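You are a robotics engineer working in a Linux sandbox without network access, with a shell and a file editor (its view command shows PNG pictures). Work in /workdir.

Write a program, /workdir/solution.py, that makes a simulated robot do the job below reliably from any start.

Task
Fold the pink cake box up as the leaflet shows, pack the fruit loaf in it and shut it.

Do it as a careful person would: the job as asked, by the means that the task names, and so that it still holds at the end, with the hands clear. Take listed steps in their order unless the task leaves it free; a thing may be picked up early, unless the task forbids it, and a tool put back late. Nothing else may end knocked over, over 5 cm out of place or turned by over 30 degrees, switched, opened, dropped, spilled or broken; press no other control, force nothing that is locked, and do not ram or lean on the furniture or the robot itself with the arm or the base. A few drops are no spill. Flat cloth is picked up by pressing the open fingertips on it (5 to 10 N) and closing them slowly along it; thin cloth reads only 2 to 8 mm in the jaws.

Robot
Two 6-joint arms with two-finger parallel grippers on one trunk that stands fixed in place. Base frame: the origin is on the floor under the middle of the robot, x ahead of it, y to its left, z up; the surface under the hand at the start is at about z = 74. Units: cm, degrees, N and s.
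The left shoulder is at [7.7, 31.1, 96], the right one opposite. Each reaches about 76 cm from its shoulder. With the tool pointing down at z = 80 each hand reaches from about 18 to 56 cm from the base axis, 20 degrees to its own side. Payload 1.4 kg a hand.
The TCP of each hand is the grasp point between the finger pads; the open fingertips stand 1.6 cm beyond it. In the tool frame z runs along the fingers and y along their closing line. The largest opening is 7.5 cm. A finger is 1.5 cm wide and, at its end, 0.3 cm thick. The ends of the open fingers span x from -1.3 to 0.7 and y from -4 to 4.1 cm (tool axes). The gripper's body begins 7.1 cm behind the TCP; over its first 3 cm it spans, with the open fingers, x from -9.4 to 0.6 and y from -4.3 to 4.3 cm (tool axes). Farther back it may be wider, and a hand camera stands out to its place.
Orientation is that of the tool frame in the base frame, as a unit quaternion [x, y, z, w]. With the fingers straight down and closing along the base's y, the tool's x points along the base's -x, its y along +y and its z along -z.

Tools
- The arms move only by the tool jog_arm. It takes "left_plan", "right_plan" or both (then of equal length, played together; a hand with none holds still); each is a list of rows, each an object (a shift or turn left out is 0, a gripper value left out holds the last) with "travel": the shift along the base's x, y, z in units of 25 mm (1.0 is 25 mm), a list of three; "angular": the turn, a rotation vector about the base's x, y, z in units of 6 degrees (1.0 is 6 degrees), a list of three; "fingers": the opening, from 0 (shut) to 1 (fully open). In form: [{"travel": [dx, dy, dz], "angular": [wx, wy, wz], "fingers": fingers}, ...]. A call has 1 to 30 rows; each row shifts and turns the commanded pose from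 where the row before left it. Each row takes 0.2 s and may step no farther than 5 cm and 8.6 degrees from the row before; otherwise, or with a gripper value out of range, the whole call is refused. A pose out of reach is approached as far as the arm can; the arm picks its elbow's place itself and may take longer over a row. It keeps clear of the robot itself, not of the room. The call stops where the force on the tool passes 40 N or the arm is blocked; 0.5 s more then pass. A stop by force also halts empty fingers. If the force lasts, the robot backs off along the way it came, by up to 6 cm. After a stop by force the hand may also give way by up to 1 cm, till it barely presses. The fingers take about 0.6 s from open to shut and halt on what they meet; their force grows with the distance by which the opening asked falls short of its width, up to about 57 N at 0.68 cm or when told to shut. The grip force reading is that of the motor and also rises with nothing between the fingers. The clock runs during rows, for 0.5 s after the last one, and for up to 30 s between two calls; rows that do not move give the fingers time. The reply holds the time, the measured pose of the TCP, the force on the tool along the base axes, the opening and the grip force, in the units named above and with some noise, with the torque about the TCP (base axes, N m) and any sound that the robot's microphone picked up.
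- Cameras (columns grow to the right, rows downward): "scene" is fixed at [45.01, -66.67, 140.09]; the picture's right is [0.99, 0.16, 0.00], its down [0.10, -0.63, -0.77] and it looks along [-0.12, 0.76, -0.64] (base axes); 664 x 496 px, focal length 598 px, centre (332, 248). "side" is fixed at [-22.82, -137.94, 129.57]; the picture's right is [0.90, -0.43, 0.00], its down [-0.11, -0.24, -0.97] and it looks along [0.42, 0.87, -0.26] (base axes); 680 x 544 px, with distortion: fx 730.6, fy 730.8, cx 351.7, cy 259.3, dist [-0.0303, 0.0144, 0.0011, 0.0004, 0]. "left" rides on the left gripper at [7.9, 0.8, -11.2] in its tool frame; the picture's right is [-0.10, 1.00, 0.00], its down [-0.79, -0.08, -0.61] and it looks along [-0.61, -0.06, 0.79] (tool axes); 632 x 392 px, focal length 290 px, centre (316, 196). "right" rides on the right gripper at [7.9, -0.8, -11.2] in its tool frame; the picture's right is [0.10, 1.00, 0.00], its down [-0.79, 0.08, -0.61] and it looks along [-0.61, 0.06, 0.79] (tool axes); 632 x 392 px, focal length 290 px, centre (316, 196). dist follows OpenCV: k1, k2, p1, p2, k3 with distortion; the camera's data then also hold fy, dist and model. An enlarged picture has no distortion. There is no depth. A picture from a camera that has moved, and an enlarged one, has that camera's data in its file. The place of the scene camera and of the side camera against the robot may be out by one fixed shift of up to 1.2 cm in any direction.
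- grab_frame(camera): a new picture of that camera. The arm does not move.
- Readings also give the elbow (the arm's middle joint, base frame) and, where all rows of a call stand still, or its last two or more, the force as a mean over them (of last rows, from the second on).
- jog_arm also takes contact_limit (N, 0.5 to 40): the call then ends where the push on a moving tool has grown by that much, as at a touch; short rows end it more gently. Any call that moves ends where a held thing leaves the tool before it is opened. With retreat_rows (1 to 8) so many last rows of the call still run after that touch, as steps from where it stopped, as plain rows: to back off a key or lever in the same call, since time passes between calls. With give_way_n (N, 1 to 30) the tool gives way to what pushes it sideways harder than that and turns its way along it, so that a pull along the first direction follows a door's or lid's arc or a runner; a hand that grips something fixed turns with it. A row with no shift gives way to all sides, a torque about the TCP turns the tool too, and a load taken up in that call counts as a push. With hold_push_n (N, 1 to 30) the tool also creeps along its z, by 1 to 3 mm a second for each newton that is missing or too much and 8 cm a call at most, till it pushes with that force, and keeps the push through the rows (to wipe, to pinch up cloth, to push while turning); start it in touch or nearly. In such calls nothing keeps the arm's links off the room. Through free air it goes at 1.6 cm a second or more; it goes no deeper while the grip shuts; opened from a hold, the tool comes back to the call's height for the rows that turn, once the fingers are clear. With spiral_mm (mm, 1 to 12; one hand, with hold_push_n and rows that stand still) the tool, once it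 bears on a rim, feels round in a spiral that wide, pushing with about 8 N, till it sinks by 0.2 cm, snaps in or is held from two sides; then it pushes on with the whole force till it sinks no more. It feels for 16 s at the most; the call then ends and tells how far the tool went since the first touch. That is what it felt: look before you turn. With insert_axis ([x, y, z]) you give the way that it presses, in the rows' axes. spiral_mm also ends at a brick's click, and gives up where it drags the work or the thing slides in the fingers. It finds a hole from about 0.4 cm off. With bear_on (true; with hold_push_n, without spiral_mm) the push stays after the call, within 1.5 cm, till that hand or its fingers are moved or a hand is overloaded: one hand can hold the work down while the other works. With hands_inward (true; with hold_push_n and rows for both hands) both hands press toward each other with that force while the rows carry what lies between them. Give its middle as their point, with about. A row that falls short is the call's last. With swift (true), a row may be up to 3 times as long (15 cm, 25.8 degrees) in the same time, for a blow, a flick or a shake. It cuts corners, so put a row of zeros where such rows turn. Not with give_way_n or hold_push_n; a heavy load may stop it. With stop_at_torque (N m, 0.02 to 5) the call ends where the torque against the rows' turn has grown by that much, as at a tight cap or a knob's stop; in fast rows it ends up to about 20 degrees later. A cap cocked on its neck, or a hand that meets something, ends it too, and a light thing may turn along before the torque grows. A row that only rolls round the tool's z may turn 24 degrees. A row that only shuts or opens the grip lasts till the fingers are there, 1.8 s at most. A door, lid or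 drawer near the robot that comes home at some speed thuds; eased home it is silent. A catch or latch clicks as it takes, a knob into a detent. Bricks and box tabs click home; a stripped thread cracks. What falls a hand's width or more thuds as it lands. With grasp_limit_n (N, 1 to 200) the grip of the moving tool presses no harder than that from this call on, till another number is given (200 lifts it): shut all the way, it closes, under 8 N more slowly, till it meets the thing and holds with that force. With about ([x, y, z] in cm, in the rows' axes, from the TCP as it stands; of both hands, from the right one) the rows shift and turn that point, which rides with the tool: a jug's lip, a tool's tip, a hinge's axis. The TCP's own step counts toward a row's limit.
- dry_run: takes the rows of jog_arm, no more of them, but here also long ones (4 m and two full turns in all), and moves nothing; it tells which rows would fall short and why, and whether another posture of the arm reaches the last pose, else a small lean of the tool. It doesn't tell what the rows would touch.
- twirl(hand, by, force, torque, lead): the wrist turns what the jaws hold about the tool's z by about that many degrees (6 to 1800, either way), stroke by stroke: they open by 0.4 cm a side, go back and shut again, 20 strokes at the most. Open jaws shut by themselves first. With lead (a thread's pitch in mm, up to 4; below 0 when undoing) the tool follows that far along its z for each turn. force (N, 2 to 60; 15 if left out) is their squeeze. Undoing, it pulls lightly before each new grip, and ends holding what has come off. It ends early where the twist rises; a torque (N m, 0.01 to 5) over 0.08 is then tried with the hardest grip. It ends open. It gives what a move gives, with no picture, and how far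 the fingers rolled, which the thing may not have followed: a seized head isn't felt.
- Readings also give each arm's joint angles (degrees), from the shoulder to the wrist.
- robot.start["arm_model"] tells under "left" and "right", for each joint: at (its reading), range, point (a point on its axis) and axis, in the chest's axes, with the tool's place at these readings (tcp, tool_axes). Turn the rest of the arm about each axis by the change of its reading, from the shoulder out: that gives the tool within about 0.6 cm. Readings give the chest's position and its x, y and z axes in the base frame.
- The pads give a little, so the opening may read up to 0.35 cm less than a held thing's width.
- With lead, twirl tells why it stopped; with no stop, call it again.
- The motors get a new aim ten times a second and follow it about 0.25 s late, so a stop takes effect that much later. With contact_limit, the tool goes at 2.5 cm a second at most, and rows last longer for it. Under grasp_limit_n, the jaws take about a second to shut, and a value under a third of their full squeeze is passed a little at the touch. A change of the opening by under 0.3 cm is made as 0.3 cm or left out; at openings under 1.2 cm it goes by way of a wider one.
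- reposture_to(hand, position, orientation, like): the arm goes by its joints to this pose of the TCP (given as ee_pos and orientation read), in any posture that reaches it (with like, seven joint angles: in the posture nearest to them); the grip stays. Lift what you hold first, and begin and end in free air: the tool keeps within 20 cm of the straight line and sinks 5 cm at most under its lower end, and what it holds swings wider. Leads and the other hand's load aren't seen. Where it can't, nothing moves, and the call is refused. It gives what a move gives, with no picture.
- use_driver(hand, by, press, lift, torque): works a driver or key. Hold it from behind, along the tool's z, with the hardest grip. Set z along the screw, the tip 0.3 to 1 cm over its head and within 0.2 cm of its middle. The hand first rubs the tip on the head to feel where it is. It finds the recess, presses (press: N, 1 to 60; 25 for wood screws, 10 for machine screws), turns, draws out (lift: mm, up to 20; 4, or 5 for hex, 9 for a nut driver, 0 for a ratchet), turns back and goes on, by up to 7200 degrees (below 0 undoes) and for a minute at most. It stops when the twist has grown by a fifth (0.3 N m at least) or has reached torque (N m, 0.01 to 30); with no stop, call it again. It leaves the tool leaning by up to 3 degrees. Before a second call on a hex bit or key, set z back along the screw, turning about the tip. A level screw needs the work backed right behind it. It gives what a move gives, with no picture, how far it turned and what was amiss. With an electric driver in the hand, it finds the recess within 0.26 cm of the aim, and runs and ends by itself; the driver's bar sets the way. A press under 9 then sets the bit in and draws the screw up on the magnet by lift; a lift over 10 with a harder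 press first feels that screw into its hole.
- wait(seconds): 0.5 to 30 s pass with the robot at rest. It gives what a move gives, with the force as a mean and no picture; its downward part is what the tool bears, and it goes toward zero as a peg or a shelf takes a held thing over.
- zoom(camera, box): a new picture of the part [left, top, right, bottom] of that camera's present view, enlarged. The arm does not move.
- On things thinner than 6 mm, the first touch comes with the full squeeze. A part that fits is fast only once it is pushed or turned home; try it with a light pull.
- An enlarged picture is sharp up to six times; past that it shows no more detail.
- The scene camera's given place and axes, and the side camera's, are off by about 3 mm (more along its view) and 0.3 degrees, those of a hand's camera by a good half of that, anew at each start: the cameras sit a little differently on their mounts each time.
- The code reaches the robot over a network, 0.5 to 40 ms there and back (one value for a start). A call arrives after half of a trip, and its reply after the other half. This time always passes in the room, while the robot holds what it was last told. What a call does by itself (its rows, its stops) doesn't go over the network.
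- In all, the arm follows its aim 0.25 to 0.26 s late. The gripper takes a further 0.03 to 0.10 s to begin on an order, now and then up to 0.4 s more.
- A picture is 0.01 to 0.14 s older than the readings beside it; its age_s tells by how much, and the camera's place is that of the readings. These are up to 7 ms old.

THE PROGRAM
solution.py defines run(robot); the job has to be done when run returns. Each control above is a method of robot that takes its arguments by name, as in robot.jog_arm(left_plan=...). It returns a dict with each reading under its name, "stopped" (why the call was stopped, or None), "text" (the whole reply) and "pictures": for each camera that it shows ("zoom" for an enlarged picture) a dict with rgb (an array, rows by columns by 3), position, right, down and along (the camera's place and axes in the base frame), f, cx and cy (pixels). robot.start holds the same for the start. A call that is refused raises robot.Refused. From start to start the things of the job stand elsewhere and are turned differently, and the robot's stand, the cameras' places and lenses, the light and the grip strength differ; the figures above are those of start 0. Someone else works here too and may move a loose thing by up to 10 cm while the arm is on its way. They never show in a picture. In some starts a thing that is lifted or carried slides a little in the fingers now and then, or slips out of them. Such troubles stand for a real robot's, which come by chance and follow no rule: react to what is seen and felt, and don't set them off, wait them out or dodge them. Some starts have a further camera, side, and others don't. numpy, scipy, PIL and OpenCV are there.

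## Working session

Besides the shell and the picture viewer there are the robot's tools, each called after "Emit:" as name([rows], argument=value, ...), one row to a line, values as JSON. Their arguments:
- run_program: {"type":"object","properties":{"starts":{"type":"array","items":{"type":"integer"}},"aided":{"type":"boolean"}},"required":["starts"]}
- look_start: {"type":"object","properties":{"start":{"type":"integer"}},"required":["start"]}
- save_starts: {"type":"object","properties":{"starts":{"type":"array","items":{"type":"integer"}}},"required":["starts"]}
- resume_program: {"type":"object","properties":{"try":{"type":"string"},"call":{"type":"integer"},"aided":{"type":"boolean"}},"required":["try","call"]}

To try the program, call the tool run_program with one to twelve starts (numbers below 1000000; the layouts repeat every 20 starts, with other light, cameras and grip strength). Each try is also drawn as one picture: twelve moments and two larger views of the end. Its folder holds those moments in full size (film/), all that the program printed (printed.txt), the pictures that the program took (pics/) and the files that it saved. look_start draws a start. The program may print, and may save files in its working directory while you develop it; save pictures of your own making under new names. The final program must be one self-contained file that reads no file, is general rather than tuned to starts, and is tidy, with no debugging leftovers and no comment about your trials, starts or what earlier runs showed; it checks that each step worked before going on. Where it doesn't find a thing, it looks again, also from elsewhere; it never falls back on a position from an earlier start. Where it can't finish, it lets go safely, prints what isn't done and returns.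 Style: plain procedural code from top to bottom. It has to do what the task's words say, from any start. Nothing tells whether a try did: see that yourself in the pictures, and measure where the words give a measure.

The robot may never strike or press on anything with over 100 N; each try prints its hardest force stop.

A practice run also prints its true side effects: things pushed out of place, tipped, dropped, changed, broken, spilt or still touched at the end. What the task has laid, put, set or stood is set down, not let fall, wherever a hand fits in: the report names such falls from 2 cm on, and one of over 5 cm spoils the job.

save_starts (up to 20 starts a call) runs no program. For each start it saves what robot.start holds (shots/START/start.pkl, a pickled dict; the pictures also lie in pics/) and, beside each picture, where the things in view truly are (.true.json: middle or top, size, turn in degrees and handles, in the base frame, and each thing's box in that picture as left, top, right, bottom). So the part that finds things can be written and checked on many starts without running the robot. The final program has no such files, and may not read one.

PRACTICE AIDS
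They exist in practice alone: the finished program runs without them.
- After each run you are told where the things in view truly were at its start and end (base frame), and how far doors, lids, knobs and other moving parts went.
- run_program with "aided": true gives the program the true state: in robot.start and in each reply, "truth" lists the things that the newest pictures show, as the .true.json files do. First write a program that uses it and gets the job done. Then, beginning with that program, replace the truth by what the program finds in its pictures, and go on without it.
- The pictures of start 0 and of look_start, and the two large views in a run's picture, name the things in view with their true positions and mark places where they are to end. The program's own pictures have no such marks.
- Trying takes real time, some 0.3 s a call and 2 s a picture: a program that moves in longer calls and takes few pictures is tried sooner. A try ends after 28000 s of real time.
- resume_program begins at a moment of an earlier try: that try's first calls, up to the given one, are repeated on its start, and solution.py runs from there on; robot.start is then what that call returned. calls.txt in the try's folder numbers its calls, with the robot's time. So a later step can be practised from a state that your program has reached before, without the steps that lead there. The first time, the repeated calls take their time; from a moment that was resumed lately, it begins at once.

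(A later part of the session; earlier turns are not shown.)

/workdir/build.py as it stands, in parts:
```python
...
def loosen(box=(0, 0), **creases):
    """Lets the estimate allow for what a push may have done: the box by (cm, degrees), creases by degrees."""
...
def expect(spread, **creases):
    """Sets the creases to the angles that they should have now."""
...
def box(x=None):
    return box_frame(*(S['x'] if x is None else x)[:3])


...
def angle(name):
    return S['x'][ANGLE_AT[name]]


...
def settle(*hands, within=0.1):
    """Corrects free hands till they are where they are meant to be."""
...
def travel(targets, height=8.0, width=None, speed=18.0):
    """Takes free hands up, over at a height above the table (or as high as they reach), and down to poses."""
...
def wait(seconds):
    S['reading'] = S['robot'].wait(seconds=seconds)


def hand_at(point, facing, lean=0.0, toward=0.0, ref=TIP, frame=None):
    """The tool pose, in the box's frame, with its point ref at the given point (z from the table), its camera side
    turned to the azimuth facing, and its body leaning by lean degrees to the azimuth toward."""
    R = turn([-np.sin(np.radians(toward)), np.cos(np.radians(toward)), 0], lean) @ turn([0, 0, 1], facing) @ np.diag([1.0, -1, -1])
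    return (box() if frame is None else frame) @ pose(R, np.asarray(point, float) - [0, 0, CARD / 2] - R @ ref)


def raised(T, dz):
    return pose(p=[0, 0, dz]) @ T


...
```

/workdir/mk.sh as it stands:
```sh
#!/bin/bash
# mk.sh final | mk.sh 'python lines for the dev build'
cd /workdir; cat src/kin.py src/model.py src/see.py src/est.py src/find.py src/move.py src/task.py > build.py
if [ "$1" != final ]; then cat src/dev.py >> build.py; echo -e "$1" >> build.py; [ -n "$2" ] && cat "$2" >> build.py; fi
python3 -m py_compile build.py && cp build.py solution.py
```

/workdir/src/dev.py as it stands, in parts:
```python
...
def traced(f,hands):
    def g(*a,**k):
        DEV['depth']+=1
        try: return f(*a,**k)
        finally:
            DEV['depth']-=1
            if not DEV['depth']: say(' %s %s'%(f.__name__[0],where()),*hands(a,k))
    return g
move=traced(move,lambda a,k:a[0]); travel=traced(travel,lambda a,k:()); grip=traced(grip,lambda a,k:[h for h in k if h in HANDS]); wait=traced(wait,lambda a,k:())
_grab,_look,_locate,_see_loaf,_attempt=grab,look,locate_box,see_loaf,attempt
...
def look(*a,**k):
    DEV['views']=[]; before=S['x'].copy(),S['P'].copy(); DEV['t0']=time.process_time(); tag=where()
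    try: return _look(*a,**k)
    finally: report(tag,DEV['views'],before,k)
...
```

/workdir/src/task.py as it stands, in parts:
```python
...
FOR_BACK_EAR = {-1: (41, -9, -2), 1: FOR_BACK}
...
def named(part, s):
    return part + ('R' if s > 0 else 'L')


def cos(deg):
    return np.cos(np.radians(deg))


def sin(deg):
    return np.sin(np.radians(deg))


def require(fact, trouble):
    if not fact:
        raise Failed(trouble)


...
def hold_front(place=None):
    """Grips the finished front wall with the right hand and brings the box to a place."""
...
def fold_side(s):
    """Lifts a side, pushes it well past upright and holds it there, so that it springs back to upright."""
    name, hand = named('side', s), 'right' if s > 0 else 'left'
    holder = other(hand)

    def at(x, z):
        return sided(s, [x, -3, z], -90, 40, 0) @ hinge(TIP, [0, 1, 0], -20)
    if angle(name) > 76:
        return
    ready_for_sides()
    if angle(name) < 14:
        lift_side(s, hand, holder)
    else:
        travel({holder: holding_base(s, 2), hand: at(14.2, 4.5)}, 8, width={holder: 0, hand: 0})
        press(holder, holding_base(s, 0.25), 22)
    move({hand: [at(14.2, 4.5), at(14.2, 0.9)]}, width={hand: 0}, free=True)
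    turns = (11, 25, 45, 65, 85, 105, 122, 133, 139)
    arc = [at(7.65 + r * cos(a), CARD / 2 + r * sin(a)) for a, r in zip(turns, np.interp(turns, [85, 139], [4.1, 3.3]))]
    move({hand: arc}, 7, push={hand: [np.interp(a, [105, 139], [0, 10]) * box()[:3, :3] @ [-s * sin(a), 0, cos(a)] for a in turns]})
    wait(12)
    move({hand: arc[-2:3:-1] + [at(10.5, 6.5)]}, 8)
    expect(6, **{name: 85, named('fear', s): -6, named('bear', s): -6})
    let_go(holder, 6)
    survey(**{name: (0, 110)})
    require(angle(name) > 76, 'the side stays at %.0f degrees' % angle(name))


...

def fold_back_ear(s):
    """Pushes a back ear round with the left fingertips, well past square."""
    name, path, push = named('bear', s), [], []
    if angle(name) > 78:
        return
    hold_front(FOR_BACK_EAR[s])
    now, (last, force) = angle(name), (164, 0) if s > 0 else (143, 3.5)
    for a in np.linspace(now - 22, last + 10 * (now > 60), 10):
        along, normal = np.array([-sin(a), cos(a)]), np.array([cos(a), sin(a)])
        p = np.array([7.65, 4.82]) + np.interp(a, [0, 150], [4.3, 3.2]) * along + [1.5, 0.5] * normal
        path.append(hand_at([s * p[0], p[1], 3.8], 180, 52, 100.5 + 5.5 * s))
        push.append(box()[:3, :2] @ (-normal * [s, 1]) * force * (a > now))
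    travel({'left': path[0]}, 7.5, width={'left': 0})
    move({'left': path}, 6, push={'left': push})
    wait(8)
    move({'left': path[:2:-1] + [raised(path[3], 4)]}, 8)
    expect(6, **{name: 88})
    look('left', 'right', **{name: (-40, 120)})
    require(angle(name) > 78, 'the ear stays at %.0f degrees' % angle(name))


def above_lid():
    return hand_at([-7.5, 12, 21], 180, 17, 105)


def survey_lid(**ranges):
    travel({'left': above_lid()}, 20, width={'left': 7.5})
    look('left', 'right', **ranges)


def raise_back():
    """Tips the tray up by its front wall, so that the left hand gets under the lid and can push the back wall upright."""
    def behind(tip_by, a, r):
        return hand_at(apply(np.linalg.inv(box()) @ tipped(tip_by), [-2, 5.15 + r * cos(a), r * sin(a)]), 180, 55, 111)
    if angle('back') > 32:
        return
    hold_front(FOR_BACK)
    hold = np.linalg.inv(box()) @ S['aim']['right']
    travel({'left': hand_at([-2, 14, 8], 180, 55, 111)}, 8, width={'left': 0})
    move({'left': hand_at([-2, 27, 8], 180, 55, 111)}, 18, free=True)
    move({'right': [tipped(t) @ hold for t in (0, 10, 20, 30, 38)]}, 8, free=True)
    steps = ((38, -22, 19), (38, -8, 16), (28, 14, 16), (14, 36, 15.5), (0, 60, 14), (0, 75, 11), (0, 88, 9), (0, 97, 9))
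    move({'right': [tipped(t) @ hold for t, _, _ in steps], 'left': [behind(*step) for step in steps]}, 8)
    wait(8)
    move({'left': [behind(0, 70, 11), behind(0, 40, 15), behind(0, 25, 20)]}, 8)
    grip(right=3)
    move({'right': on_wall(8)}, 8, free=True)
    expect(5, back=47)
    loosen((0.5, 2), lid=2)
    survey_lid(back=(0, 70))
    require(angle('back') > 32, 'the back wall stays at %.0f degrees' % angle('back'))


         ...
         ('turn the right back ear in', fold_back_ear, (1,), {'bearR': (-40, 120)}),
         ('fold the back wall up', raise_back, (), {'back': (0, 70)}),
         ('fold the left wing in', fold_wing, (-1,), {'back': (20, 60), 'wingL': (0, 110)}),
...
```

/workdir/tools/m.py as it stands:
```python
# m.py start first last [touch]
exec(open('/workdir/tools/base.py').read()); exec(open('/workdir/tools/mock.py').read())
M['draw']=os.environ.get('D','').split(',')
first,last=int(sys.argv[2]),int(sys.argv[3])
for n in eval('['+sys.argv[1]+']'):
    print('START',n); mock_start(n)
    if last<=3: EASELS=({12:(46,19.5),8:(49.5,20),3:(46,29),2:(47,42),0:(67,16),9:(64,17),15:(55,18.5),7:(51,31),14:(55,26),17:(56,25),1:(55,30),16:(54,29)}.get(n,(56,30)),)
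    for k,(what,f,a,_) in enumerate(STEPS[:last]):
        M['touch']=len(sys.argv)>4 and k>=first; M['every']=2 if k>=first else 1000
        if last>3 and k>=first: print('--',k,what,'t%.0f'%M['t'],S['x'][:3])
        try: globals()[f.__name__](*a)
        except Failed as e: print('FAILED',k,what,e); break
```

```bash
cd /workdir && for s in 6 8 7; do echo == $s; awk '/^STEP 3/,/^STEP 4/' runs/078_start$s/log.txt | grep -v "^ t " | cut -c1-230 | head -17; done
```

```text
== 6
STEP 3 fold the right side up #47 t67
LOOK 18 lift_side:1041 #52 agree 223/224 213/230 err [-0.5  0.3 -0.1]  cpu 0.2
 m lift_side:1042 #53 t76 | l tip [-3.3 -2.9 1.8] off [-0.5 0.1 -0.2] F [1. 1. 3.] w 0.00 | r tip [11.7 -3.6 2.4] off [0. -0.2 -0.1] F [1. -0. 2.] w 4.05
 m press:897 #54 t76 | l tip [-3.2 -2.9 0.7] off [-0.4 0.1 -0.2] F [0. -1. 2.] w 0.00
 m press:898 #55 t79 | l tip [-3.5 -3.7 -0.2] off [-0.7 -0.7 -0.5] F [2. 3. 23.] w 0.00
 m lift_side:1045 #56 t80 | r tip [11.8 -3.6 0.5] off [0.1 -0.2 -0. ] F [0. 2. 10.] w 4.04
 m lift_side:1046 #57 t82 | r tip [10.2 -3.4 0.9] off [-0.8 0. 0.3] F [17. -4. 6.] w 4.16 | l tip [-3. -3.2 0. ] off [-0.2 -0.2 -0.2] F [-9. -1. 23.] w 0.00
 m lift_side:1052 #58 t87 sideR 47 | r tip [8.7 -3.4 4.7] off [0.3 -0. -0.5] F [10. 1. 4.] w 4.11
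 m lift_side:1053 #59 t88 sideR 21 | r tip [10.7 -3.8 5.9] off [-0.3 -0.4 0.1] F [-3. 4. -2.] w 4.05 | l tip [-3.5 -3.7 -0.2] off [-0.7 -0.7 -0.5] F [4. 5. 24.] w 0.00
 m fold_side:1071 #60 t90 | r tip [14.3 -3.5 0.6] off [0.1 -0.5 -0.3] F [-0. 0. 4.] w 0.00
 m fold_side:1074 #61 t94 fearR 6 sideR 72 | r tip [7.6 -4.2 0.6] off [2.5 -1.2 -1.7] F [18. -6. 15.] w 0.00
 w fold_side:1075 #62 t107 
 m fold_side:1076 #63 t109 fearR 1 sideR 41 | r tip [10.4 -3. 6.5] off [-0.1 0. 0. ] F [-2. 4. -3.] w 0.00
 m let_go:903 #64 t112 | l tip [-3.2 -2.6 6.4] off [-0.4 0.4 0.1] F [0. -0. -3.] w 0.00
LOOK 20 survey:1020 #68 agree 221/223 195/195 err [-0.6  0.4  0.1]  cpu 0.8
TROUBLE fold_side (1,) the side stays at 41 degrees #68
 g clear_hands:1492 #70 t120 | l tip [-11.8 -4. 14.2] off [-0.1 0. 0.2] F [-1. -1. -3.] w 2.00 | r tip [12.2 -4.2 14.1] off [0.1 -0.1 0. ] F [4. -5. -1.] w 2.00
== 8
STEP 3 fold the right side up #81 t123
LOOK 30 lift_side:1041 #86 agree 242/242 203/206 err [ 0.1 -0.  -0.3]  cpu 0.2
 m lift_side:1042 #87 t131 | l tip [-3.3 -2.9 1.9] off [-0.5 0.1 -0.1] F [0. 1. 2.] w 0.00 | r tip [11.5 -3.5 2.5] off [-0.1 -0.1 -0. ] F [0. 1. 2.] w 4.00
 m press:897 #88 t132 | l tip [-3.2 -2.9 0.9] off [-0.4 0.1 0.1] F [1. 1. 3.] w 0.00
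 m press:898 #89 t134 | l tip [-3.6 -3.3 0.1] off [-0.8 -0.3 -0.1] F [-2. -1. 27.] w 0.00
 m lift_side:1045 #90 t136 | r tip [11.5 -3.5 0.5] off [-0.1 -0.1 0. ] F [1. -1. 8.] w 3.97
 m lift_side:1046 #91 t138 | r tip [10.2 -3.5 0.8] off [-0.8 -0.1 0.3] F [18. -3. 6.] w 4.12 | l tip [-3.2 -3.1 0.4] off [-0.4 -0.1 0.2] F [-14. -4. 26.] w 0.00
 m lift_side:1052 #92 t142 sideR 68 | r tip [7.3 -3.5 5.8] off [-1.1 -0.1 0.6] F [7. -1. 6.] w 4.03
 m lift_side:1053 #93 t144 sideR 32 | r tip [10.5 -3.4 5.9] off [-0.5 -0. 0.1] F [-2. 4. -2.] w 4.00 | l tip [-3.7 -3.4 0.2] off [-0.9 -0.4 -0.1] F [-1. 0. 28.] w 0.00
 m fold_side:1071 #94 t146 | r tip [14.3 -3.2 0.8] off [0.1 -0.2 -0.1] F [-0. 1. 3.] w 0.00
 m fold_side:1074 #95 t150 fearR 4 sideR 73 | r tip [7.6 -3.8 0.6] off [2.4 -0.8 -1.7] F [18. -5. 18.] w 0.00
 w fold_side:1075 #96 t162 
 m fold_side:1076 #97 t165 fearR 1 sideR 42 | r tip [10.3 -3. 6.7] off [-0.2 0. 0.2] F [-2. 3. -2.] w 0.00
 m let_go:903 #98 t168 | l tip [-2.9 -2.7 6.5] off [-0.1 0.3 0.3] F [-0. -1. -3.] w 0.00
LOOK 32 survey:1020 #102 agree 224/227 193/195 err [ 0.   0.1 -0.2]  cpu 0.8
TROUBLE fold_side (1,) the side stays at 42 degrees #102
 g clear_hands:1492 #104 t175 | l tip [-11.8 -4. 14.1] off [-0.1 0. 0.1] F [-0. -1. -3.] w 2.00 | r tip [12.1 -3.9 13.9] off [0. 0.1 0.1] F [0. 2. 0.] w 2.00
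== 7
STEP 3 fold the right side up #31 t42
LOOK 14 lift_side:1041 #36 agree 243/243 264/272 err [ 0.1  0.3 -0.1]  cpu 0.2
 m lift_side:1042 #37 t50 | l tip [-3.1 -3.2 1.8] off [-0.3 -0.2 -0.2] F [0. 0. 2.] w 0.00 | r tip [11.7 -3.6 2.3] off [0. -0.2 -0.2] F [-0. 0. 2.] w 3.98
 m press:897 #38 t51 | l tip [-3.1 -3.2 0.6] off [-0.3 -0.2 -0.2] F [0. -0. 2.] w 0.00
 m press:898 #39 t54 | l tip [-3.5 -3.5 -0. ] off [-0.7 -0.5 -0.3] F [-1. 0. 25.] w 0.00
 m lift_side:1045 #40 t55 | r tip [11.8 -3.7 0.6] off [0.1 -0.3 0.1] F [-1. 0. 9.] w 3.96
 m lift_side:1046 #41 t57 | r tip [10.3 -3.5 0.9] off [-0.7 -0.1 0.3] F [18. -6. 6.] w 4.12 | l tip [-2.9 -3.2 0.2] off [-0.1 -0.2 -0. ] F [-10. -3. 26.] w 0.00
 m lift_side:1052 #42 t62 sideR 91 | r tip [5.3 -3.4 6.4] off [-3.1 0. 1.2] F [3. -1. 2.] w 3.99
 m lift_side:1053 #43 t63 sideR 47 | r tip [10.5 -3.9 6. ] off [-0.5 -0.5 0.1] F [-2. 4. -2.] w 3.98 | l tip [-3.5 -3.5 0.1] off [-0.7 -0.5 -0.2] F [3. 3. 26.] w 0.00
 m fold_side:1071 #44 t66 | r tip [14.4 -3.5 0.8] off [0.2 -0.5 -0.1] F [0. 2. 3.] w 0.00
 m fold_side:1074 #45 t69 bearR -10 fearR -10 sideR 140 | r tip [5.5 -2.8 2.3] off [0.3 0.2 0. ] F [10. -4. 12.] w 0.00
 w fold_side:1075 #46 t82 bearR -20 fearR -20 sideR 144
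 m fold_side:1076 #47 t84 bearR -8 fearR -8 sideR 85 | r tip [10.5 -2.8 6.8] off [0. 0.2 0.3] F [-1. 3. -2.] w 0.00
 m let_go:903 #48 t87 | l tip [-2.7 -2.6 6.6] off [0.1 0.4 0.3] F [0. 1. -3.] w 0.00
LOOK 16 survey:1020 #52 agree 242/243 193/194 err [-0.1  0.5  0.1]  cpu 0.9
STEP 4 fold the left side up #52 t91
```

```bash
cd /workdir && cat src/est.py src/find.py
```

```text
# ---------------------------------------------------------------- one estimate of box, creases, arm errors and cameras

S = {}
ANGLE_AT = {n: 3 + i for i, n in enumerate(CREASES)}
ERROR_AT = {'left': slice(17, 38), 'right': slice(38, 59)}
CAMERA_AT = {'left': slice(59, 65), 'right': slice(65, 71), 'scene': slice(71, 77), 'side': slice(77, 83)}
TIP_CORNERS = np.array([[0.62, -3.91, 1.55], [0.62, 3.91, 1.55]])


def start_estimate():
    arm = [1.5, 1.5, 1.5, 2.5, 2.5, 2.0] + [0.8] * 3 + [0.7] * 3 + [0.5] * 3 + [0.4] * 6
    sigma = [30, 30, 180] + [0.2] * 14 + arm * 2 + ([0.13] * 3 + [0.2] * 3) * 2 + ([0.8] * 3 + [0.35] * 3) * 2
    S['x'] = np.r_[38.0, 10, np.zeros(len(sigma) - 2)]
    S['P'] = np.diag(np.square(sigma))


def loosen(box=(0, 0), **creases):
    """Lets the estimate allow for what a push may have done: the box by (cm, degrees), creases by degrees."""
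    d = np.zeros(len(S['x']))
    d[:3] = box[0], box[0], box[1]
    for name, s in creases.items():
        d[ANGLE_AT[name]] = s
    S['P'] = S['P'] + np.diag(d ** 2)


def expect(spread, **creases):
    """Sets the creases to the angles that they should have now."""
    for name, a in creases.items():
        i = ANGLE_AT[name]
        S['x'][i] = a
        S['P'][i, :] = S['P'][:, i] = 0
        S['P'][i, i] = spread ** 2


def box(x=None):
    return box_frame(*(S['x'] if x is None else x)[:3])


def frames(x=None):
    x = S['x'] if x is None else x
    return panel_frames(box(x), dict(zip(CREASES, x[3:17])))


def angle(name):
    return S['x'][ANGLE_AT[name]]


def error_basis(hand, q):
    """How the arm's unknown joint offsets, sag and mounting shift and turn the tool from where it is read."""
    _, J, _ = forward(S['arm'][hand], q, True)
    return np.hstack([J, (J * J[2] * 1.9)[:, 1:4], np.eye(6), J * (q - [35, 30, 95, 50, 90, 0]) / 57])


def nudged(T, e):
    return pose(Rot.from_rotvec(e[3:], degrees=True).as_matrix() @ T[:3, :3], T[:3, 3] + e[:3])


def tool(hand):
    """Where the hand truly is."""
    r = S['reading']
    return nudged(read_pose(r, hand), error_basis(hand, read_joints(r, hand)) @ S['x'][ERROR_AT[hand]])


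def place_camera(view, x):
    """Sets the view's camera pose from the estimate; returns its pivot and how the estimate moves it."""
    name, C = view['name'], camera_pose(view['pic'])
    D = np.zeros((6, len(x)))
    if name in HANDS:
        M = view['read']
        D[:, ERROR_AT[name]] = view['basis']
        D[:3, CAMERA_AT[name]][:, :3] = D[3:, CAMERA_AT[name]][:, 3:] = M[:3, :3]
    else:
        M = C
        D[:, CAMERA_AT[name]] = np.eye(6)
    T = nudged(M, D @ x + view['jitter'])
    view['C'] = T @ np.linalg.inv(M) @ C
    return T[:3, 3], D


def view_of(name, pic):
    view = make_view(pic)
    view.update(name=name, jitter=np.zeros(6))
    if name in HANDS:
        view.update(read=read_pose(S['reading'], name), basis=error_basis(name, read_joints(S['reading'], name)))
    solid = cv2.morphologyEx((view['dark'] & ~view['mask']).astype(np.uint8), cv2.MORPH_OPEN, np.ones((11, 11), np.uint8))
    view['hidden'] = cv2.dilate(solid, np.ones((9, 9), np.uint8)) > 0
    place_camera(view, S['x'])
    return view


def observe(H, residual, noise):
    K = S['P'] @ H.T @ np.linalg.inv(H @ S['P'] @ H.T + noise ** 2 * np.eye(len(H)))
    S['x'] = S['x'] + K @ residual
    S['P'] = S['P'] - K @ H @ S['P']


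def calibrate_mount(hand, pic):
    """Finds how the camera sits on the hand from where it shows the two open fingertips."""
    K = np.linalg.inv(read_pose(S['reading'], hand)) @ camera_pose(pic)
    g = cv2.GaussianBlur(pic['rgb'].astype(np.float32).max(2), (0, 0), 0.6)
    for corner, nominal in zip(TIP_CORNERS, project(pic, K, TIP_CORNERS)):
        x0, y0 = int(nominal[0]) - 14, int(nominal[1]) - 12
        sub = cv2.resize(g[y0:y0 + 34, x0:x0 + 28], None, fx=4, fy=4, interpolation=cv2.INTER_CUBIC)
        low, high = np.percentile(sub[-24:], 15), np.median(sub[:24])
        count, label, stats, _ = cv2.connectedComponentsWithStats((sub < (low + high) / 2).astype(np.uint8))
        if high - low < 35 or count < 2:
            continue
        ys, xs = np.nonzero(label == 1 + np.argmax(stats[1:, 4]))
        top = np.sort(ys)[min(6, len(ys) - 1)]
        seen = np.array([x0 + (xs[ys <= top + 12].mean() + 0.5) / 4 - 0.5, y0 + (top + 0.5) / 4 - 0.5])
        if np.linalg.norm(seen - nominal) < 10:
            H = np.zeros((2, len(S['x'])))
            H[:, CAMERA_AT[hand]] = np.array([(project(pic, nudged(np.eye(4), 0.01 * e) @ K, corner) - nominal) / 0.01
                                              for e in np.eye(6)]).T
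            observe(H, seen - nominal - H @ S['x'], 0.6)


def fit(views, x, spans):
    """Fits the estimate, from x on, to the outlines in the views. Returns it with its covariance."""
    n = len(x)
    x = x.copy()
    jitter = np.concatenate([np.repeat((0.05, 0.12) if v['name'] in HANDS else (0.01, 0.01), 3) for v in views])
    prior = np.diag(np.r_[np.zeros(n), jitter ** -2.0])
    prior[:n, :n] = np.linalg.inv(S['P'])
    for v in views:
        v['jitter'] = np.zeros(6)
        place_camera(v, x)
    for reach in spans:
        found = [match_outline(v, frames(x), reach) for v in views]
        for _ in range(3):
            F = frames(x)
            stack = np.array(list(F.values()))
            A, g = prior.copy(), prior @ np.concatenate([S['x'] - x] + [-v['jitter'] for v in views])
            for k, (v, (R, target, ok)) in enumerate(zip(views, found)):
                pivot, D = place_camera(v, x)
                R, target, C = R[ok], target[ok], v['C']
                part, normal = R[:, 0].astype(int), R[:, 6:8]
                X = np.einsum('nij,nj->ni', stack[part, :3, :3], R[:, 1:4]) + stack[part, :3, 3]
                Q = (X - C[:3, 3]) @ C[:3, :3]
                G = v['pic']['f'] / Q[:, 2:] * np.c_[normal, -(normal * Q[:, :2]).sum(1) / Q[:, 2]] @ C[:3, :3].T
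                miss = ((target - project(v['pic'], C, X)) * normal).sum(1)
                J = np.zeros((len(R), len(A)))
                J[:, n + 6 * k:n + 6 * k + 6] = twist = -np.c_[G, np.radians(np.cross(X - pivot, G))]
                J[:, :n] = twist @ D
                J[:, :3] = np.c_[G[:, :2], np.radians(np.cross(X - F['base'][:3, 3], G)[:, 2])]
                for name, i in ANGLE_AT.items():
                    T, p = F[name], PANELS[name]
                    J[:, i] = MOVED_BY[name][part] * np.radians(np.cross(X - apply(T, p['point']), G) @ (T[:3, :3] @ p['axis']))
                noise = np.hypot(0.05 * v['pic']['f'] / Q[:, 2], 0.6) + 0.4 * (reach - 3)
                w = 0.25 / (np.hypot(0.05 * v['pic']['f'] / Q[:, 2], 0.6) * noise) / (1 + (miss / noise / 1.5) ** 2) ** 2
                A += J.T @ (w[:, None] * J)
                g += J.T @ (w * miss)
            step = np.linalg.solve(A, g)
            x += step[:n]
            for v, s in zip(views, step[n:].reshape(-1, 6)):
                v['jitter'] += s
                place_camera(v, x)
    return x, np.linalg.inv(A)[:n, :n]


def grab(name, around=None, radius=17):
    """A view from a hand camera, or from a fixed camera enlarged around a point."""
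    robot = S['robot']
    if name in HANDS or around is None:
        return view_of(name, robot.grab_frame(camera=name)['pictures'][name])
    pic = robot.start['pictures'][name]
    C = camera_pose(pic)
    u, v = project(pic, C, around)
    rows, cols = pic['rgb'].shape[:2]
    h = min(radius * pic['f'] / np.linalg.norm(around - C[:3, 3]), rows / 2)
    w = h * cols / rows
    u, v = np.clip(u, w, cols - w), np.clip(v, h, rows - h)
    return view_of(name, robot.zoom(camera=name, box=[float(a) for a in (u - w, v - h, u + w, v + h)])['pictures']['zoom'])


# ---------------------------------------------------------------- finding the box and the loaf

CELL = 0.5
GRID = np.stack(np.meshgrid(np.arange(-10, 90, CELL), np.arange(-50, 62, CELL), [TABLE + CARD], indexing='ij'), -1)[:, :, 0]


def wrap(deg):
    return (deg + 180) % 360 - 180


def tally(views, x):
    """How many outline points are found in the views, and how many should be: those before other card needn't."""
    hits = total = 0
    for view in views:
        place_camera(view, x)
        R, target, ok = match_outline(view, frames(x), 4)
        found = ok & (np.linalg.norm(target - R[:, 4:6], axis=1) < 3)
        backed = profiles(render(view, frames(x)), R[:, 4:6], R[:, 6:8], np.array([6.0]))[:, 0] > 0 if len(R) else found
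        hits, total = hits + found.sum(), total + (found | ~backed).sum()
    return hits, total


def agreement(views, x):
    hits, total = tally(views, x)
    return hits / max(total, 60)


def likeness(views, x):
    """Rates an estimate: outline that is there counts for it; outline that isn't, and wrongly coloured areas, against it."""
    hits, total = tally(views, x)
    wrong = 0
    for view in views:
        drawn = render(view, frames(x), 4) > 0
        seen, blind = (m[2::4, 2::4][:drawn.shape[0], :drawn.shape[1]] for m in (view['mask'], view['hidden'] | view['crust']))
        wrong += ((drawn != seen) & ~blind).sum()
    return hits - 0.5 * (total - hits) - 0.15 * wrong


def scan_crease(views, name, angles):
    """Sets a crease to that one of the angles at which the box is most like the views."""
    def at(a):
        x = S['x'].copy()
        x[ANGLE_AT[name]] = a
        return x
    expect(4, **{name: max(angles, key=lambda a: likeness(views, at(a)))})


def table_map(view):
    """What a view says of each cell of the table: above 0 where pink card hides it, below 0 where it is bare."""
    u = project(view['pic'], view['C'], GRID).astype(np.float32)
    evidence = np.where(view['mask'], 1, np.where(view['hidden'], 0, -0.5)).astype(np.float32)
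    weight = ((GRID - view['C'][:3, 3]) @ view['C'][:3, 2] > 3) * (1 if view['name'] in HANDS else 2)
    return (cv2.remap(evidence, u[..., 0], u[..., 1], cv2.INTER_NEAREST) * weight).astype(np.float32)


def shadow(view, x, half=56):
    """The cells round the box's middle that it hides from the camera."""
    out, eye = np.zeros((2 * half + 1, 2 * half + 1), np.float32), view['C'][:3, 3]
    for name, T in frames(x).items():
        P = apply(T, np.c_[PANELS[name]['poly'], np.zeros(len(PANELS[name]['poly']))])
        P = eye + (P - eye) * ((TABLE + CARD - eye[2]) / np.minimum(P[:, 2] - eye[2], -2))[:, None]
        cv2.fillPoly(out, [np.round((P[:, 1::-1] - x[1::-1]) / CELL + half).astype(np.int32)], 1)
    return out


def likely_places(views):
    """Tries the box, folded as it is, at all places and turns. Returns the three best unlike ones."""
    maps, found, best = [table_map(v) for v in views], [], []
    near = np.linalg.norm(GRID[..., :2] - [38, 8], axis=2) < 36
    for yaw in range(-180, 180, 6):
        x = np.r_[S['x'][:2], yaw, S['x'][3:]]
        score = near * sum(cv2.dilate(cv2.filter2D(m, -1, shadow(v, x), borderType=cv2.BORDER_CONSTANT),
                                      np.ones((9, 9) if v['name'] in HANDS else (3, 3))) for v, m in zip(views, maps))
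        cell = np.unravel_index(np.argmax(cv2.GaussianBlur(score, (0, 0), 2)), score.shape)
        found.append((score.max(), *GRID[cell][:2], yaw))
    for _, *place in sorted(found, reverse=True):
        if all(abs(wrap(place[2] - p[2])) > 25 for p in best):
            best.append(place)
    return best[:3]


def fit_creases(views, spans, ranges):
    """As fit; the creases whose angle is in doubt are first searched for over their ranges (low, high)."""
    loosen(**{name: 15 for name in ranges})
    x, P = fit(views, S['x'], spans)
    if not ranges:
        return x, P
    before, S['x'] = S['x'], x
    for name in list(ranges) * min(len(ranges), 2):
        scan_crease(views, name, np.arange(ranges[name][0], ranges[name][1] + 1, 4))
        before[ANGLE_AT[name]] = angle(name)
    x, S['x'] = S['x'], before
    return fit(views, x, (6, 4, 3, 3))


def locate_box(views, **ranges):
    """Finds the box anywhere in the views. Tells whether it did."""
    before, fits = (S['x'], S['P']), []
    for place in [before[0][:3]] + likely_places(views):
        S['x'], S['P'] = np.r_[place, before[0][3:]], before[1].copy()
        S['P'][:3] = S['P'][:, :3] = 0
        loosen((1.5, 4))
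        x, P = fit_creases(views, (40, 30, 20, 12, 8, 5, 3, 3), ranges)
        fits.append((agreement(views, x), x, P))
    quality, x, P = max(fits, key=lambda f: f[0])
    S['x'], S['P'] = (x, P) if quality > 0.6 else before
    for view in views:
        place_camera(view, S['x'])
    return quality > 0.6


def look(*cameras, **ranges):
    """Updates the estimate from new pictures."""
    views = [grab(name, box()[:3, 3]) for name in cameras]
    x, P = fit_creases(views, (25, 15, 8, 5, 3, 3), ranges)
    if agreement(views, x) < 0.5:
        raise Failed('the box is not where it was')
    S['x'], S['P'] = x, P
    return views


def on_plane(view, pixels, z):
    """Where the rays through pixels meet the level z."""
    pic, C = view['pic'], view['C']
    rays = np.c_[(np.asarray(pixels, float) + 0.5 - [pic['cx'], pic['cy']]) / pic['f'], np.ones(len(pixels))] @ C[:3, :3].T
    return C[:3, 3] + rays * ((z - C[2, 3]) / np.minimum(rays[:, 2], -0.05))[:, None]


def see_loaf(view, height=0.0):
    """The top of a loaf that stands at a height above the table, as (x, y, yaw, how far its outline is from a whole loaf's), or None."""
    mask = cv2.morphologyEx(view['crust'].astype(np.uint8), cv2.MORPH_OPEN, np.ones((3, 3), np.uint8))
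    mask = cv2.morphologyEx(mask, cv2.MORPH_CLOSE, np.ones((9, 9), np.uint8))
    best = None
    for contour in cv2.findContours(mask, cv2.RETR_EXTERNAL, cv2.CHAIN_APPROX_NONE)[0]:
        P = on_plane(view, contour[:, 0], TABLE + height + 2.65)[:, :2].astype(np.float32)
        (x, y), (a, b), yaw = cv2.minAreaRect(P)
        if a < b:
            a, b, yaw = b, a, yaw + 90
        misfit = abs(a - 10.9) + 2 * abs(b - 5.1)
        if a * b > 8 and a < 16 and b < 9 and 12 < x < 70 and abs(y) < 50 and (best is None or misfit < best[3]):
            best = x, y, yaw, misfit
    return best
```

```bash
cd /workdir && for d in runs/069* runs/07[0-8]*; do [ -f $d/log.txt ] && awk -v d=$d '/lift_side.*side[RL] [0-9]+ /{match($0,/side[RL] [0-9]+/); s=s" "substr($0,RSTART+6,RLENGTH-6)} /^ m fold_side.*side[RL] [0-9]+ .*F \[/{ if (match($0,/side[RL] [0-9]+/)) {a=substr($0,RSTART,RLENGTH); match($0,/tip \[[^]]*\] off \[[^]]*\]/); if (++n%2) {print d, s, "->", a, substr($0,RSTART,RLENGTH); s=""}}}' $d/log.txt; done
```

```text
runs/069_start1  91 46 -> sideR 141 tip [5.4 -3.3 2.4] off [0.2 -0.3 0. ]
runs/069_start1  91 45 -> sideL 142 tip [-5.6 -3.2 2.2] off [-0.4 -0.2 -0.1]
runs/069_start13  90 46 -> sideR 141 tip [5.1 -3. 2.4] off [-0.1 -0. 0.1]
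runs/069_start13  45 -> sideL 140 tip [-6.2 -3.6 1.9] off [-1. -0.6 -0.5]
runs/069_start15  90 46 -> sideR 140 tip [6. -3.8 1.8] off [0.8 -0.8 -0.5]
runs/069_start15  87 45 -> sideL 140 tip [-5.6 -3.4 2.1] off [-0.5 -0.4 -0.2]
runs/069_start17  42 -> sideR 140 tip [5.5 -3.4 2.1] off [0.4 -0.4 -0.2]
runs/069_start17  74 36 -> sideL 140 tip [-5.6 -3.3 2. ] off [-0.4 -0.3 -0.3]
runs/069_start2  90 44 -> sideR 141 tip [5.8 -3.6 2.1] off [0.6 -0.6 -0.2]
runs/069_start2  44 -> sideL 142 tip [-5.3 -3.2 2.2] off [-0.2 -0.2 -0.1]
runs/069_start8  90 46 -> sideR 142 tip [5.6 -3. 2.3] off [0.5 0. -0. ]
runs/069_start8  42 -> sideL 141 tip [-5.4 -3.3 2.1] off [-0.2 -0.3 -0.2]
runs/078_start0  92 47 -> sideR 140 tip [5.5 -3.6 2.2] off [0.3 -0.6 -0.1]
runs/078_start0  87 44 -> sideL 140 tip [-5.5 -3.2 2.1] off [-0.3 -0.2 -0.2]
runs/078_start3  90 45 -> sideR 141 tip [5.6 -3.4 2.2] off [0.4 -0.4 -0.1]
runs/078_start3  89 45 -> sideL 141 tip [-5.2 -2.9 2.5] off [-0.1 0.1 0.1]
runs/078_start4  90 46 -> sideR 140 tip [5.5 -3.4 2.1] off [0.4 -0.4 -0.2]
runs/078_start4  43 -> sideL 140 tip [-5.5 -3.3 2.2] off [-0.3 -0.3 -0.1]
runs/078_start6  47 21 -> sideR 72 tip [7.6 -4.2 0.6] off [2.5 -1.2 -1.7]
runs/078_start6  -> sideR 139 tip [6.2 -3.2 1.8] off [1. -0.2 -0.5]
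runs/078_start6  89 46 -> sideL 140 tip [-5.6 -3.2 2.2] off [-0.4 -0.2 -0.1]
runs/078_start7  91 47 -> sideR 140 tip [5.5 -2.8 2.3] off [0.3 0.2 0. ]
runs/078_start7  46 -> sideL 141 tip [-5.5 -3.4 2.2] off [-0.4 -0.4 -0.1]
runs/078_start8  68 32 -> sideR 73 tip [7.6 -3.8 0.6] off [2.4 -0.8 -1.7]
runs/078_start8  -> sideR 141 tip [5.7 -3.6 2.1] off [0.5 -0.6 -0.2]
runs/078_start8  91 47 -> sideL 139 tip [-5.6 -3.4 2.1] off [-0.5 -0.4 -0.2]
```

```bash
cd /workdir && python3 - <<'EOF'
import re
p='src/task.py'; s=open(p).read()
a=s.index('def fold_back_ear(s):'); b=s.index('def above_lid():')
s=s[:a]+'''def fold_back_ear(s):
    """Pushes a back ear round with the left fingertips, well past square: one that juts out would jam the back wall."""
    name, path = named('bear', s), []
    if angle(name) > 85:
        return
    hold_front(FOR_BACK_EAR[s])
    for a in np.linspace(angle(name) - 22, 167 - 2 * s + 5 * (angle(name) > 75), 10):
        along, normal = np.array([-sin(a), cos(a)]), np.array([cos(a), sin(a)])
        p = np.array([7.65, 4.82]) + np.interp(a, [0, 150], [4.3, 3.2]) * along + [1.5, 0.5] * normal
        path.append(hand_at([s * p[0], p[1], 3.8], 180, 52, 100.5 + 5.5 * s))
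    travel({'left': path[0]}, 7.5, width={'left': 0})
    move({'left': path}, 6)
    settle('left', 'right')
    wait(8)
    move({'left': path[:2:-1] + [raised(path[3], 4)]}, 8)
    settle('right')
    expect(6, **{name: 90})
    loosen((0.5, 1.5))
    look('left', 'right', **{name: (-40, 120)})
    require(angle(name) > 85, 'the ear stays at %.0f degrees' % angle(name))


'''+s[b:]
s=s.replace("np.interp(a, [105, 139], [0, 10]) * box()","np.interp(a, [11, 45, 105, 139], [0, 2, 2, 10]) * box()")
s=s.replace("""    survey_lid(back=(0, 70))
    require(angle('back') > 32,""","""    survey_lid(back=(0, 70), lid=(0, 70))
    require(angle('back') > 32,""")
s=s.replace("raise_back, (), {'back': (0, 70)}),","raise_back, (), {'back': (0, 70), 'lid': (0, 70)}),")
open(p,'w').write(s)
p='src/dev.py'; s=open(p).read()
s=s.replace("wait=traced(wait,lambda a,k:())","wait=traced(wait,lambda a,k:()); settle=traced(settle,lambda a,k:a)")
open(p,'w').write(s)
EOF
python3 tools/m.py 17 8 11; ./mk.sh "DEV.update(retry=False,stop=11,resume=78)"; grep -h "^STEP 8 " runs/078_start{4,6,8}/log.txt
```

```text
START 17
 take_loaf:1408        t4 easel 1.0 lhand;  
 take_loaf:1418        t6 easel 1.0 lhand;  
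 park_loaf:1446        t10 easel 1.0 lhand;  
 put_loaf:1432         t11 easel 1.0 lhand;  
 put_loaf:1435         t12 easel 1.0 lhand;  
 drag:926              t18 easel 0.0 lhand;  
 lift_side:1040        t77 easel 1.8 lhand;  
 lift_side:1042        t79 easel 1.8 lhand;  
 press:897             t80 easel 1.8 lhand;  
 press:898             t82 easel 1.8 lhand;  
 lift_side:1045        t83 easel 1.8 lhand;  
 lift_side:1046        t85 easel 1.9 lhand;  
 lift_side:1052        t90 easel 2.3 lhand;  
 lift_side:1053        t91 easel 2.3 lhand;  
 fold_side:1071        t93 easel 1.1 lwrist;  
-- 8 turn the left back ear in t266 [37.5 -5.   0. ]
 slide_held:969        t271 easel 2.2 box;  
-- 9 turn the right back ear in t291 [41. -9. -2.]
-- 10 fold the back wall up t311 [ 36. -11.   0.]
STEP 8 turn the left back ear in #235 t415
STEP 8 turn the left back ear in #238 t422
STEP 8 turn the left back ear in #263 t463
```

Emit:
resume_program(try="078_start4", call=235, aided=true)

```text
start 4: the program ran to its end; ended at 514 s after 55 calls; force stops 0; side effects: none; picture: runs/079_start4/film.png
truly, at the start (base frame, cm): pink cake box middle [46.2, 22.1, 74.1], turned 177.0 degrees; fruit loaf middle [47.2, -13.1, 75.5], turned -115.0 degrees; pink cake box inside top [46.2, 21.9, 74.3], turned 177.0 degrees; pink cake box right front ear middle [36.4, 30.4, 74.1], turned to -0.0 degrees (shut 90.0, open 0.0); pink cake box right side middle [35.9, 22.7, 74.1], turned to -0.0 degrees (shut 90.0, open 0.0); pink cake box right back ear middle [35.5, 14.9, 74.1], turned to 0.0 degrees (shut 90.0, open 0.0); pink cake box front wall middle [46.7, 29.9, 74.1], turned to -0.0 degrees (shut 90.0, open 0.0); pink cake box wall top middle [46.9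, 32.9, 74.1], turned to -0.0 degrees (shut 90.0, open 0.0); pink cake box inner wall middle [47.0, 35.8, 74.1], turned to 0.0 degrees (shut 90.0, open 0.0); pink cake box back wall middle [45.7, 14.3, 74.1], turned to -0.0 degrees (shut 90.0, open 0.0); pink cake box right lid wing middle [36.3, 7.3, 74.1], turned to 0.0 degrees (shut 90.0, open 0.0); pink cake box lid middle [45.3, 7.0, 74.1], turned to -0.0 degrees (shut 90.0, open 0.0); pink cake box left front ear middle [57.0, 29.2, 74.1], turned to -0.0 degrees (shut 90.0, open 0.0); pink cake box left side middle [56.5, 21.5, 74.1], turned to -0.0 degrees (shut 90.0, open 0.0); pink cake box left back ear middle [56.0, 13.7, 74.1], turned to 0.0 degrees (shut 90.0, open 0.0); pink cake box lid flap middle [44.9, 0.1, 74.1], turned to -0.0 degrees (shut 90.0, open 0.0)
truly, at the end (base frame, cm): pink cake box middle [36.1, -11.3, 74.1], turned 1.0 degrees; fruit loaf middle [50.0, -26.1, 75.5], turned -180.0 degrees; pink cake box inside top [36.1, -11.1, 74.3], turned 1.0 degrees; pink cake box wall top middle [36.2, -16.1, 79.4], turned to 93.3 degrees (shut 90.0, open 0.0); pink cake box left front ear middle [31.5, -16.2, 76.8], turned to 89.6 degrees (shut 90.0, open 0.0); pink cake box inner wall middle [36.2, -15.8, 76.8], turned to 85.9 degrees (shut 90.0, open 0.0); pink cake box front wall middle [36.2, -16.5, 76.8], turned to 89.5 degrees (shut 90.0, open 0.0); pink cake box left side middle [28.5, -11.3, 76.8], turned to 89.8 degrees (shut 90.0, open 0.0); pink cake box right front ear middle [40.9, -16.1, 76.8], turned to 89.6 degrees (shut 90.0, open 0.0); pink cake box left back ear middle [31.4, -6.8, 76.8], turned to 95.4 degrees (shut 90.0, open 0.0); pink cake box lid flap middle [36.0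, 5.2, 86.5], turned to 1.3 degrees (shut 90.0, open 0.0); pink cake box right side middle [43.8, -11.2, 76.8], turned to 89.8 degrees (shut 90.0, open 0.0); pink cake box right back ear middle [40.8, -6.4, 76.8], turned to 88.8 degrees (shut 90.0, open 0.0); pink cake box back wall middle [36.1, -4.3, 76.1], turned to 46.7 degrees (shut 90.0, open 0.0); pink cake box left lid wing middle [27.0, 0.7, 81.6], turned to 0.1 degrees (shut 90.0, open 0.0); pink cake box lid middle [36.0, 0.7, 81.5], turned to 0.9 degrees (shut 90.0, open 0.0)
truly, parts that move: pink cake box right front ear turns from 90 (shut) to 0 (open) degrees: -0 at the start, -21.5 to 150 on the way, 89.6 at the end; pink cake box right side turns from 90 (shut) to 0 (open) degrees: -0 at the start, -0 to 144 on the way, 89.8 at the end; pink cake box right back ear turns from 90 (shut) to 0 (open) degrees: 0 at the start, -21.5 to 148.9 on the way, 88.8 at the end; pink cake box front wall turns from 90 (shut) to 0 (open) degrees: -0 at the start, -1.5 to 91.4 on the way, 89.5 at the end; pink cake box wall top turns from 90 (shut) to 0 (open) degrees: -0 at the start, -0.1 to 97.3 on the way, 93.3 at the end; pink cake box inner wall turns from 90 (shut) to 0 (open) degrees: 0 at the start, 0 to 107.4 on the way, 85.9 at the end; pink cake box back wall turns from 90 (shut) to 0 (open) degrees: -0 at the start, -0.4 to 90.5 on the way, 46.7 at the end; pink cake box right lid wing turns from 90 (shut) to 0 (open) degrees: 0 at the start, 0 to 0.3 on the way, 0.3 at the end
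```

Emit:
resume_program(try="078_start8", call=263, aided=true)

```text
start 8: the program ran to its end; ended at 562 s after 55 calls; force stops 0; side effects: none; picture: runs/080_start8/film.png
truly, at the start (base frame, cm): pink cake box middle [31.9, 8.3, 74.1], turned -175.0 degrees; fruit loaf middle [30.1, -27.4, 75.5], turned 171.0 degrees; pink cake box inside top [31.9, 8.1, 74.3], turned -175.0 degrees; pink cake box front wall middle [31.2, 16.1, 74.1], turned to -0.0 degrees (shut 90.0, open 0.0); pink cake box wall top middle [30.9, 19.0, 74.1], turned to -0.0 degrees (shut 90.0, open 0.0); pink cake box lid flap middle [33.9, -13.6, 74.1], turned to -0.0 degrees (shut 90.0, open 0.0); pink cake box inner wall middle [30.6, 22.0, 74.1], turned to 0.0 degrees (shut 90.0, open 0.0); pink cake box right front ear middle [20.9, 15.0, 74.1], turned to -0.0 degrees (shut 90.0, open 0.0); pink cake box lid middle [33.3, -6.8, 74.1], turned to -0.0 degrees (shut 90.0, open 0.0); pink cake box right lid wing middle [24.4, -7.9, 74.1], turned to 0.0 degrees (shut 90.0, open 0.0); pink cake box right side middle [21.6, 7.3, 74.1], turned to -0.0 degrees (shut 90.0, open 0.0); pink cake box left front ear middle [41.4, 16.9, 74.1], turned to -0.0 degrees (shut 90.0, open 0.0); pink cake box left side middle [42.2, 9.2, 74.1], turned to -0.0 degrees (shut 90.0, open 0.0); pink cake box back wall middle [32.6, 0.5, 74.1], turned to -0.0 degrees (shut 90.0, open 0.0); pink cake box left lid wing middle [42.3, -6.2, 74.1], turned to 0.0 degrees (shut 90.0, open 0.0); pink cake box right back ear middle [22.4, -0.4, 74.1], turned to 0.0 degrees (shut 90.0, open 0.0)
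truly, at the end (base frame, cm): pink cake box middle [35.7, -11.2, 74.2], turned 0.0 degrees; fruit loaf middle [49.7, -25.6, 75.5], turned 180.0 degrees; pink cake box inside top [35.7, -11.0, 74.3], turned 0.0 degrees; pink cake box wall top middle [35.7, -16.0, 79.5], turned to 89.1 degrees (shut 90.0, open 0.0); pink cake box inner wall middle [35.7, -15.6, 76.8], turned to 90.2 degrees (shut 90.0, open 0.0); pink cake box front wall middle [35.7, -16.4, 76.8], turned to 89.5 degrees (shut 90.0, open 0.0); pink cake box left front ear middle [31.0, -16.0, 76.8], turned to 89.6 degrees (shut 90.0, open 0.0); pink cake box left side middle [28.1, -11.2, 76.8], turned to 89.2 degrees (shut 90.0, open 0.0); pink cake box right front ear middle [40.5, -16.0, 76.8], turned to 89.6 degrees (shut 90.0, open 0.0); pink cake box left back ear middle [31.0, -6.4, 76.8], turned to 90.7 degrees (shut 90.0, open 0.0); pink cake box right side middle [43.4, -11.2, 76.8], turned to 89.2 degrees (shut 90.0, open 0.0); pink cake box right back ear middle [40.5, -6.2, 76.8], turned to 86.1 degrees (shut 90.0, open 0.0); pink cake box lid flap middle [35.7, 5.8, 86.1], turned to 1.3 degrees (shut 90.0, open 0.0); pink cake box back wall middle [35.7, -4.1, 76.0], turned to 44.8 degrees (shut 90.0, open 0.0); pink cake box left lid wing middle [26.7, 1.2, 81.4], turned to 0.3 degrees (shut 90.0, open 0.0); pink cake box lid middle [35.7, 1.0, 81.2], turned to 0.7 degrees (shut 90.0, open 0.0)
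truly, parts that move: pink cake box front wall turns from 90 (shut) to 0 (open) degrees: -0 at the start, -0.5 to 91.1 on the way, 89.5 at the end; pink cake box wall top turns from 90 (shut) to 0 (open) degrees: -0 at the start, -0.1 to 98.3 on the way, 89.1 at the end; pink cake box lid flap turns from 90 (shut) to 0 (open) degrees: -0 at the start, -0 to 1.3 on the way, 1.3 at the end; pink cake box inner wall turns from 90 (shut) to 0 (open) degrees: 0 at the start, 0 to 108.1 on the way, 90.2 at the end; pink cake box right front ear turns from 90 (shut) to 0 (open) degrees: -0 at the start, -24.5 to 149.6 on the way, 89.6 at the end; pink cake box lid turns from 90 (shut) to 0 (open) degrees: -0 at the start, -0.1 to 5.5 on the way, 0.7 at the end; pink cake box right lid wing turns from 90 (shut) to 0 (open) degrees: 0 at the start, 0 to 0.6 on the way, 0.6 at the end; pink cake box right side turns from 90 (shut) to 0 (open) degrees: -0 at the start, -0 to 145.1 on the way, 89.2 at the end
```

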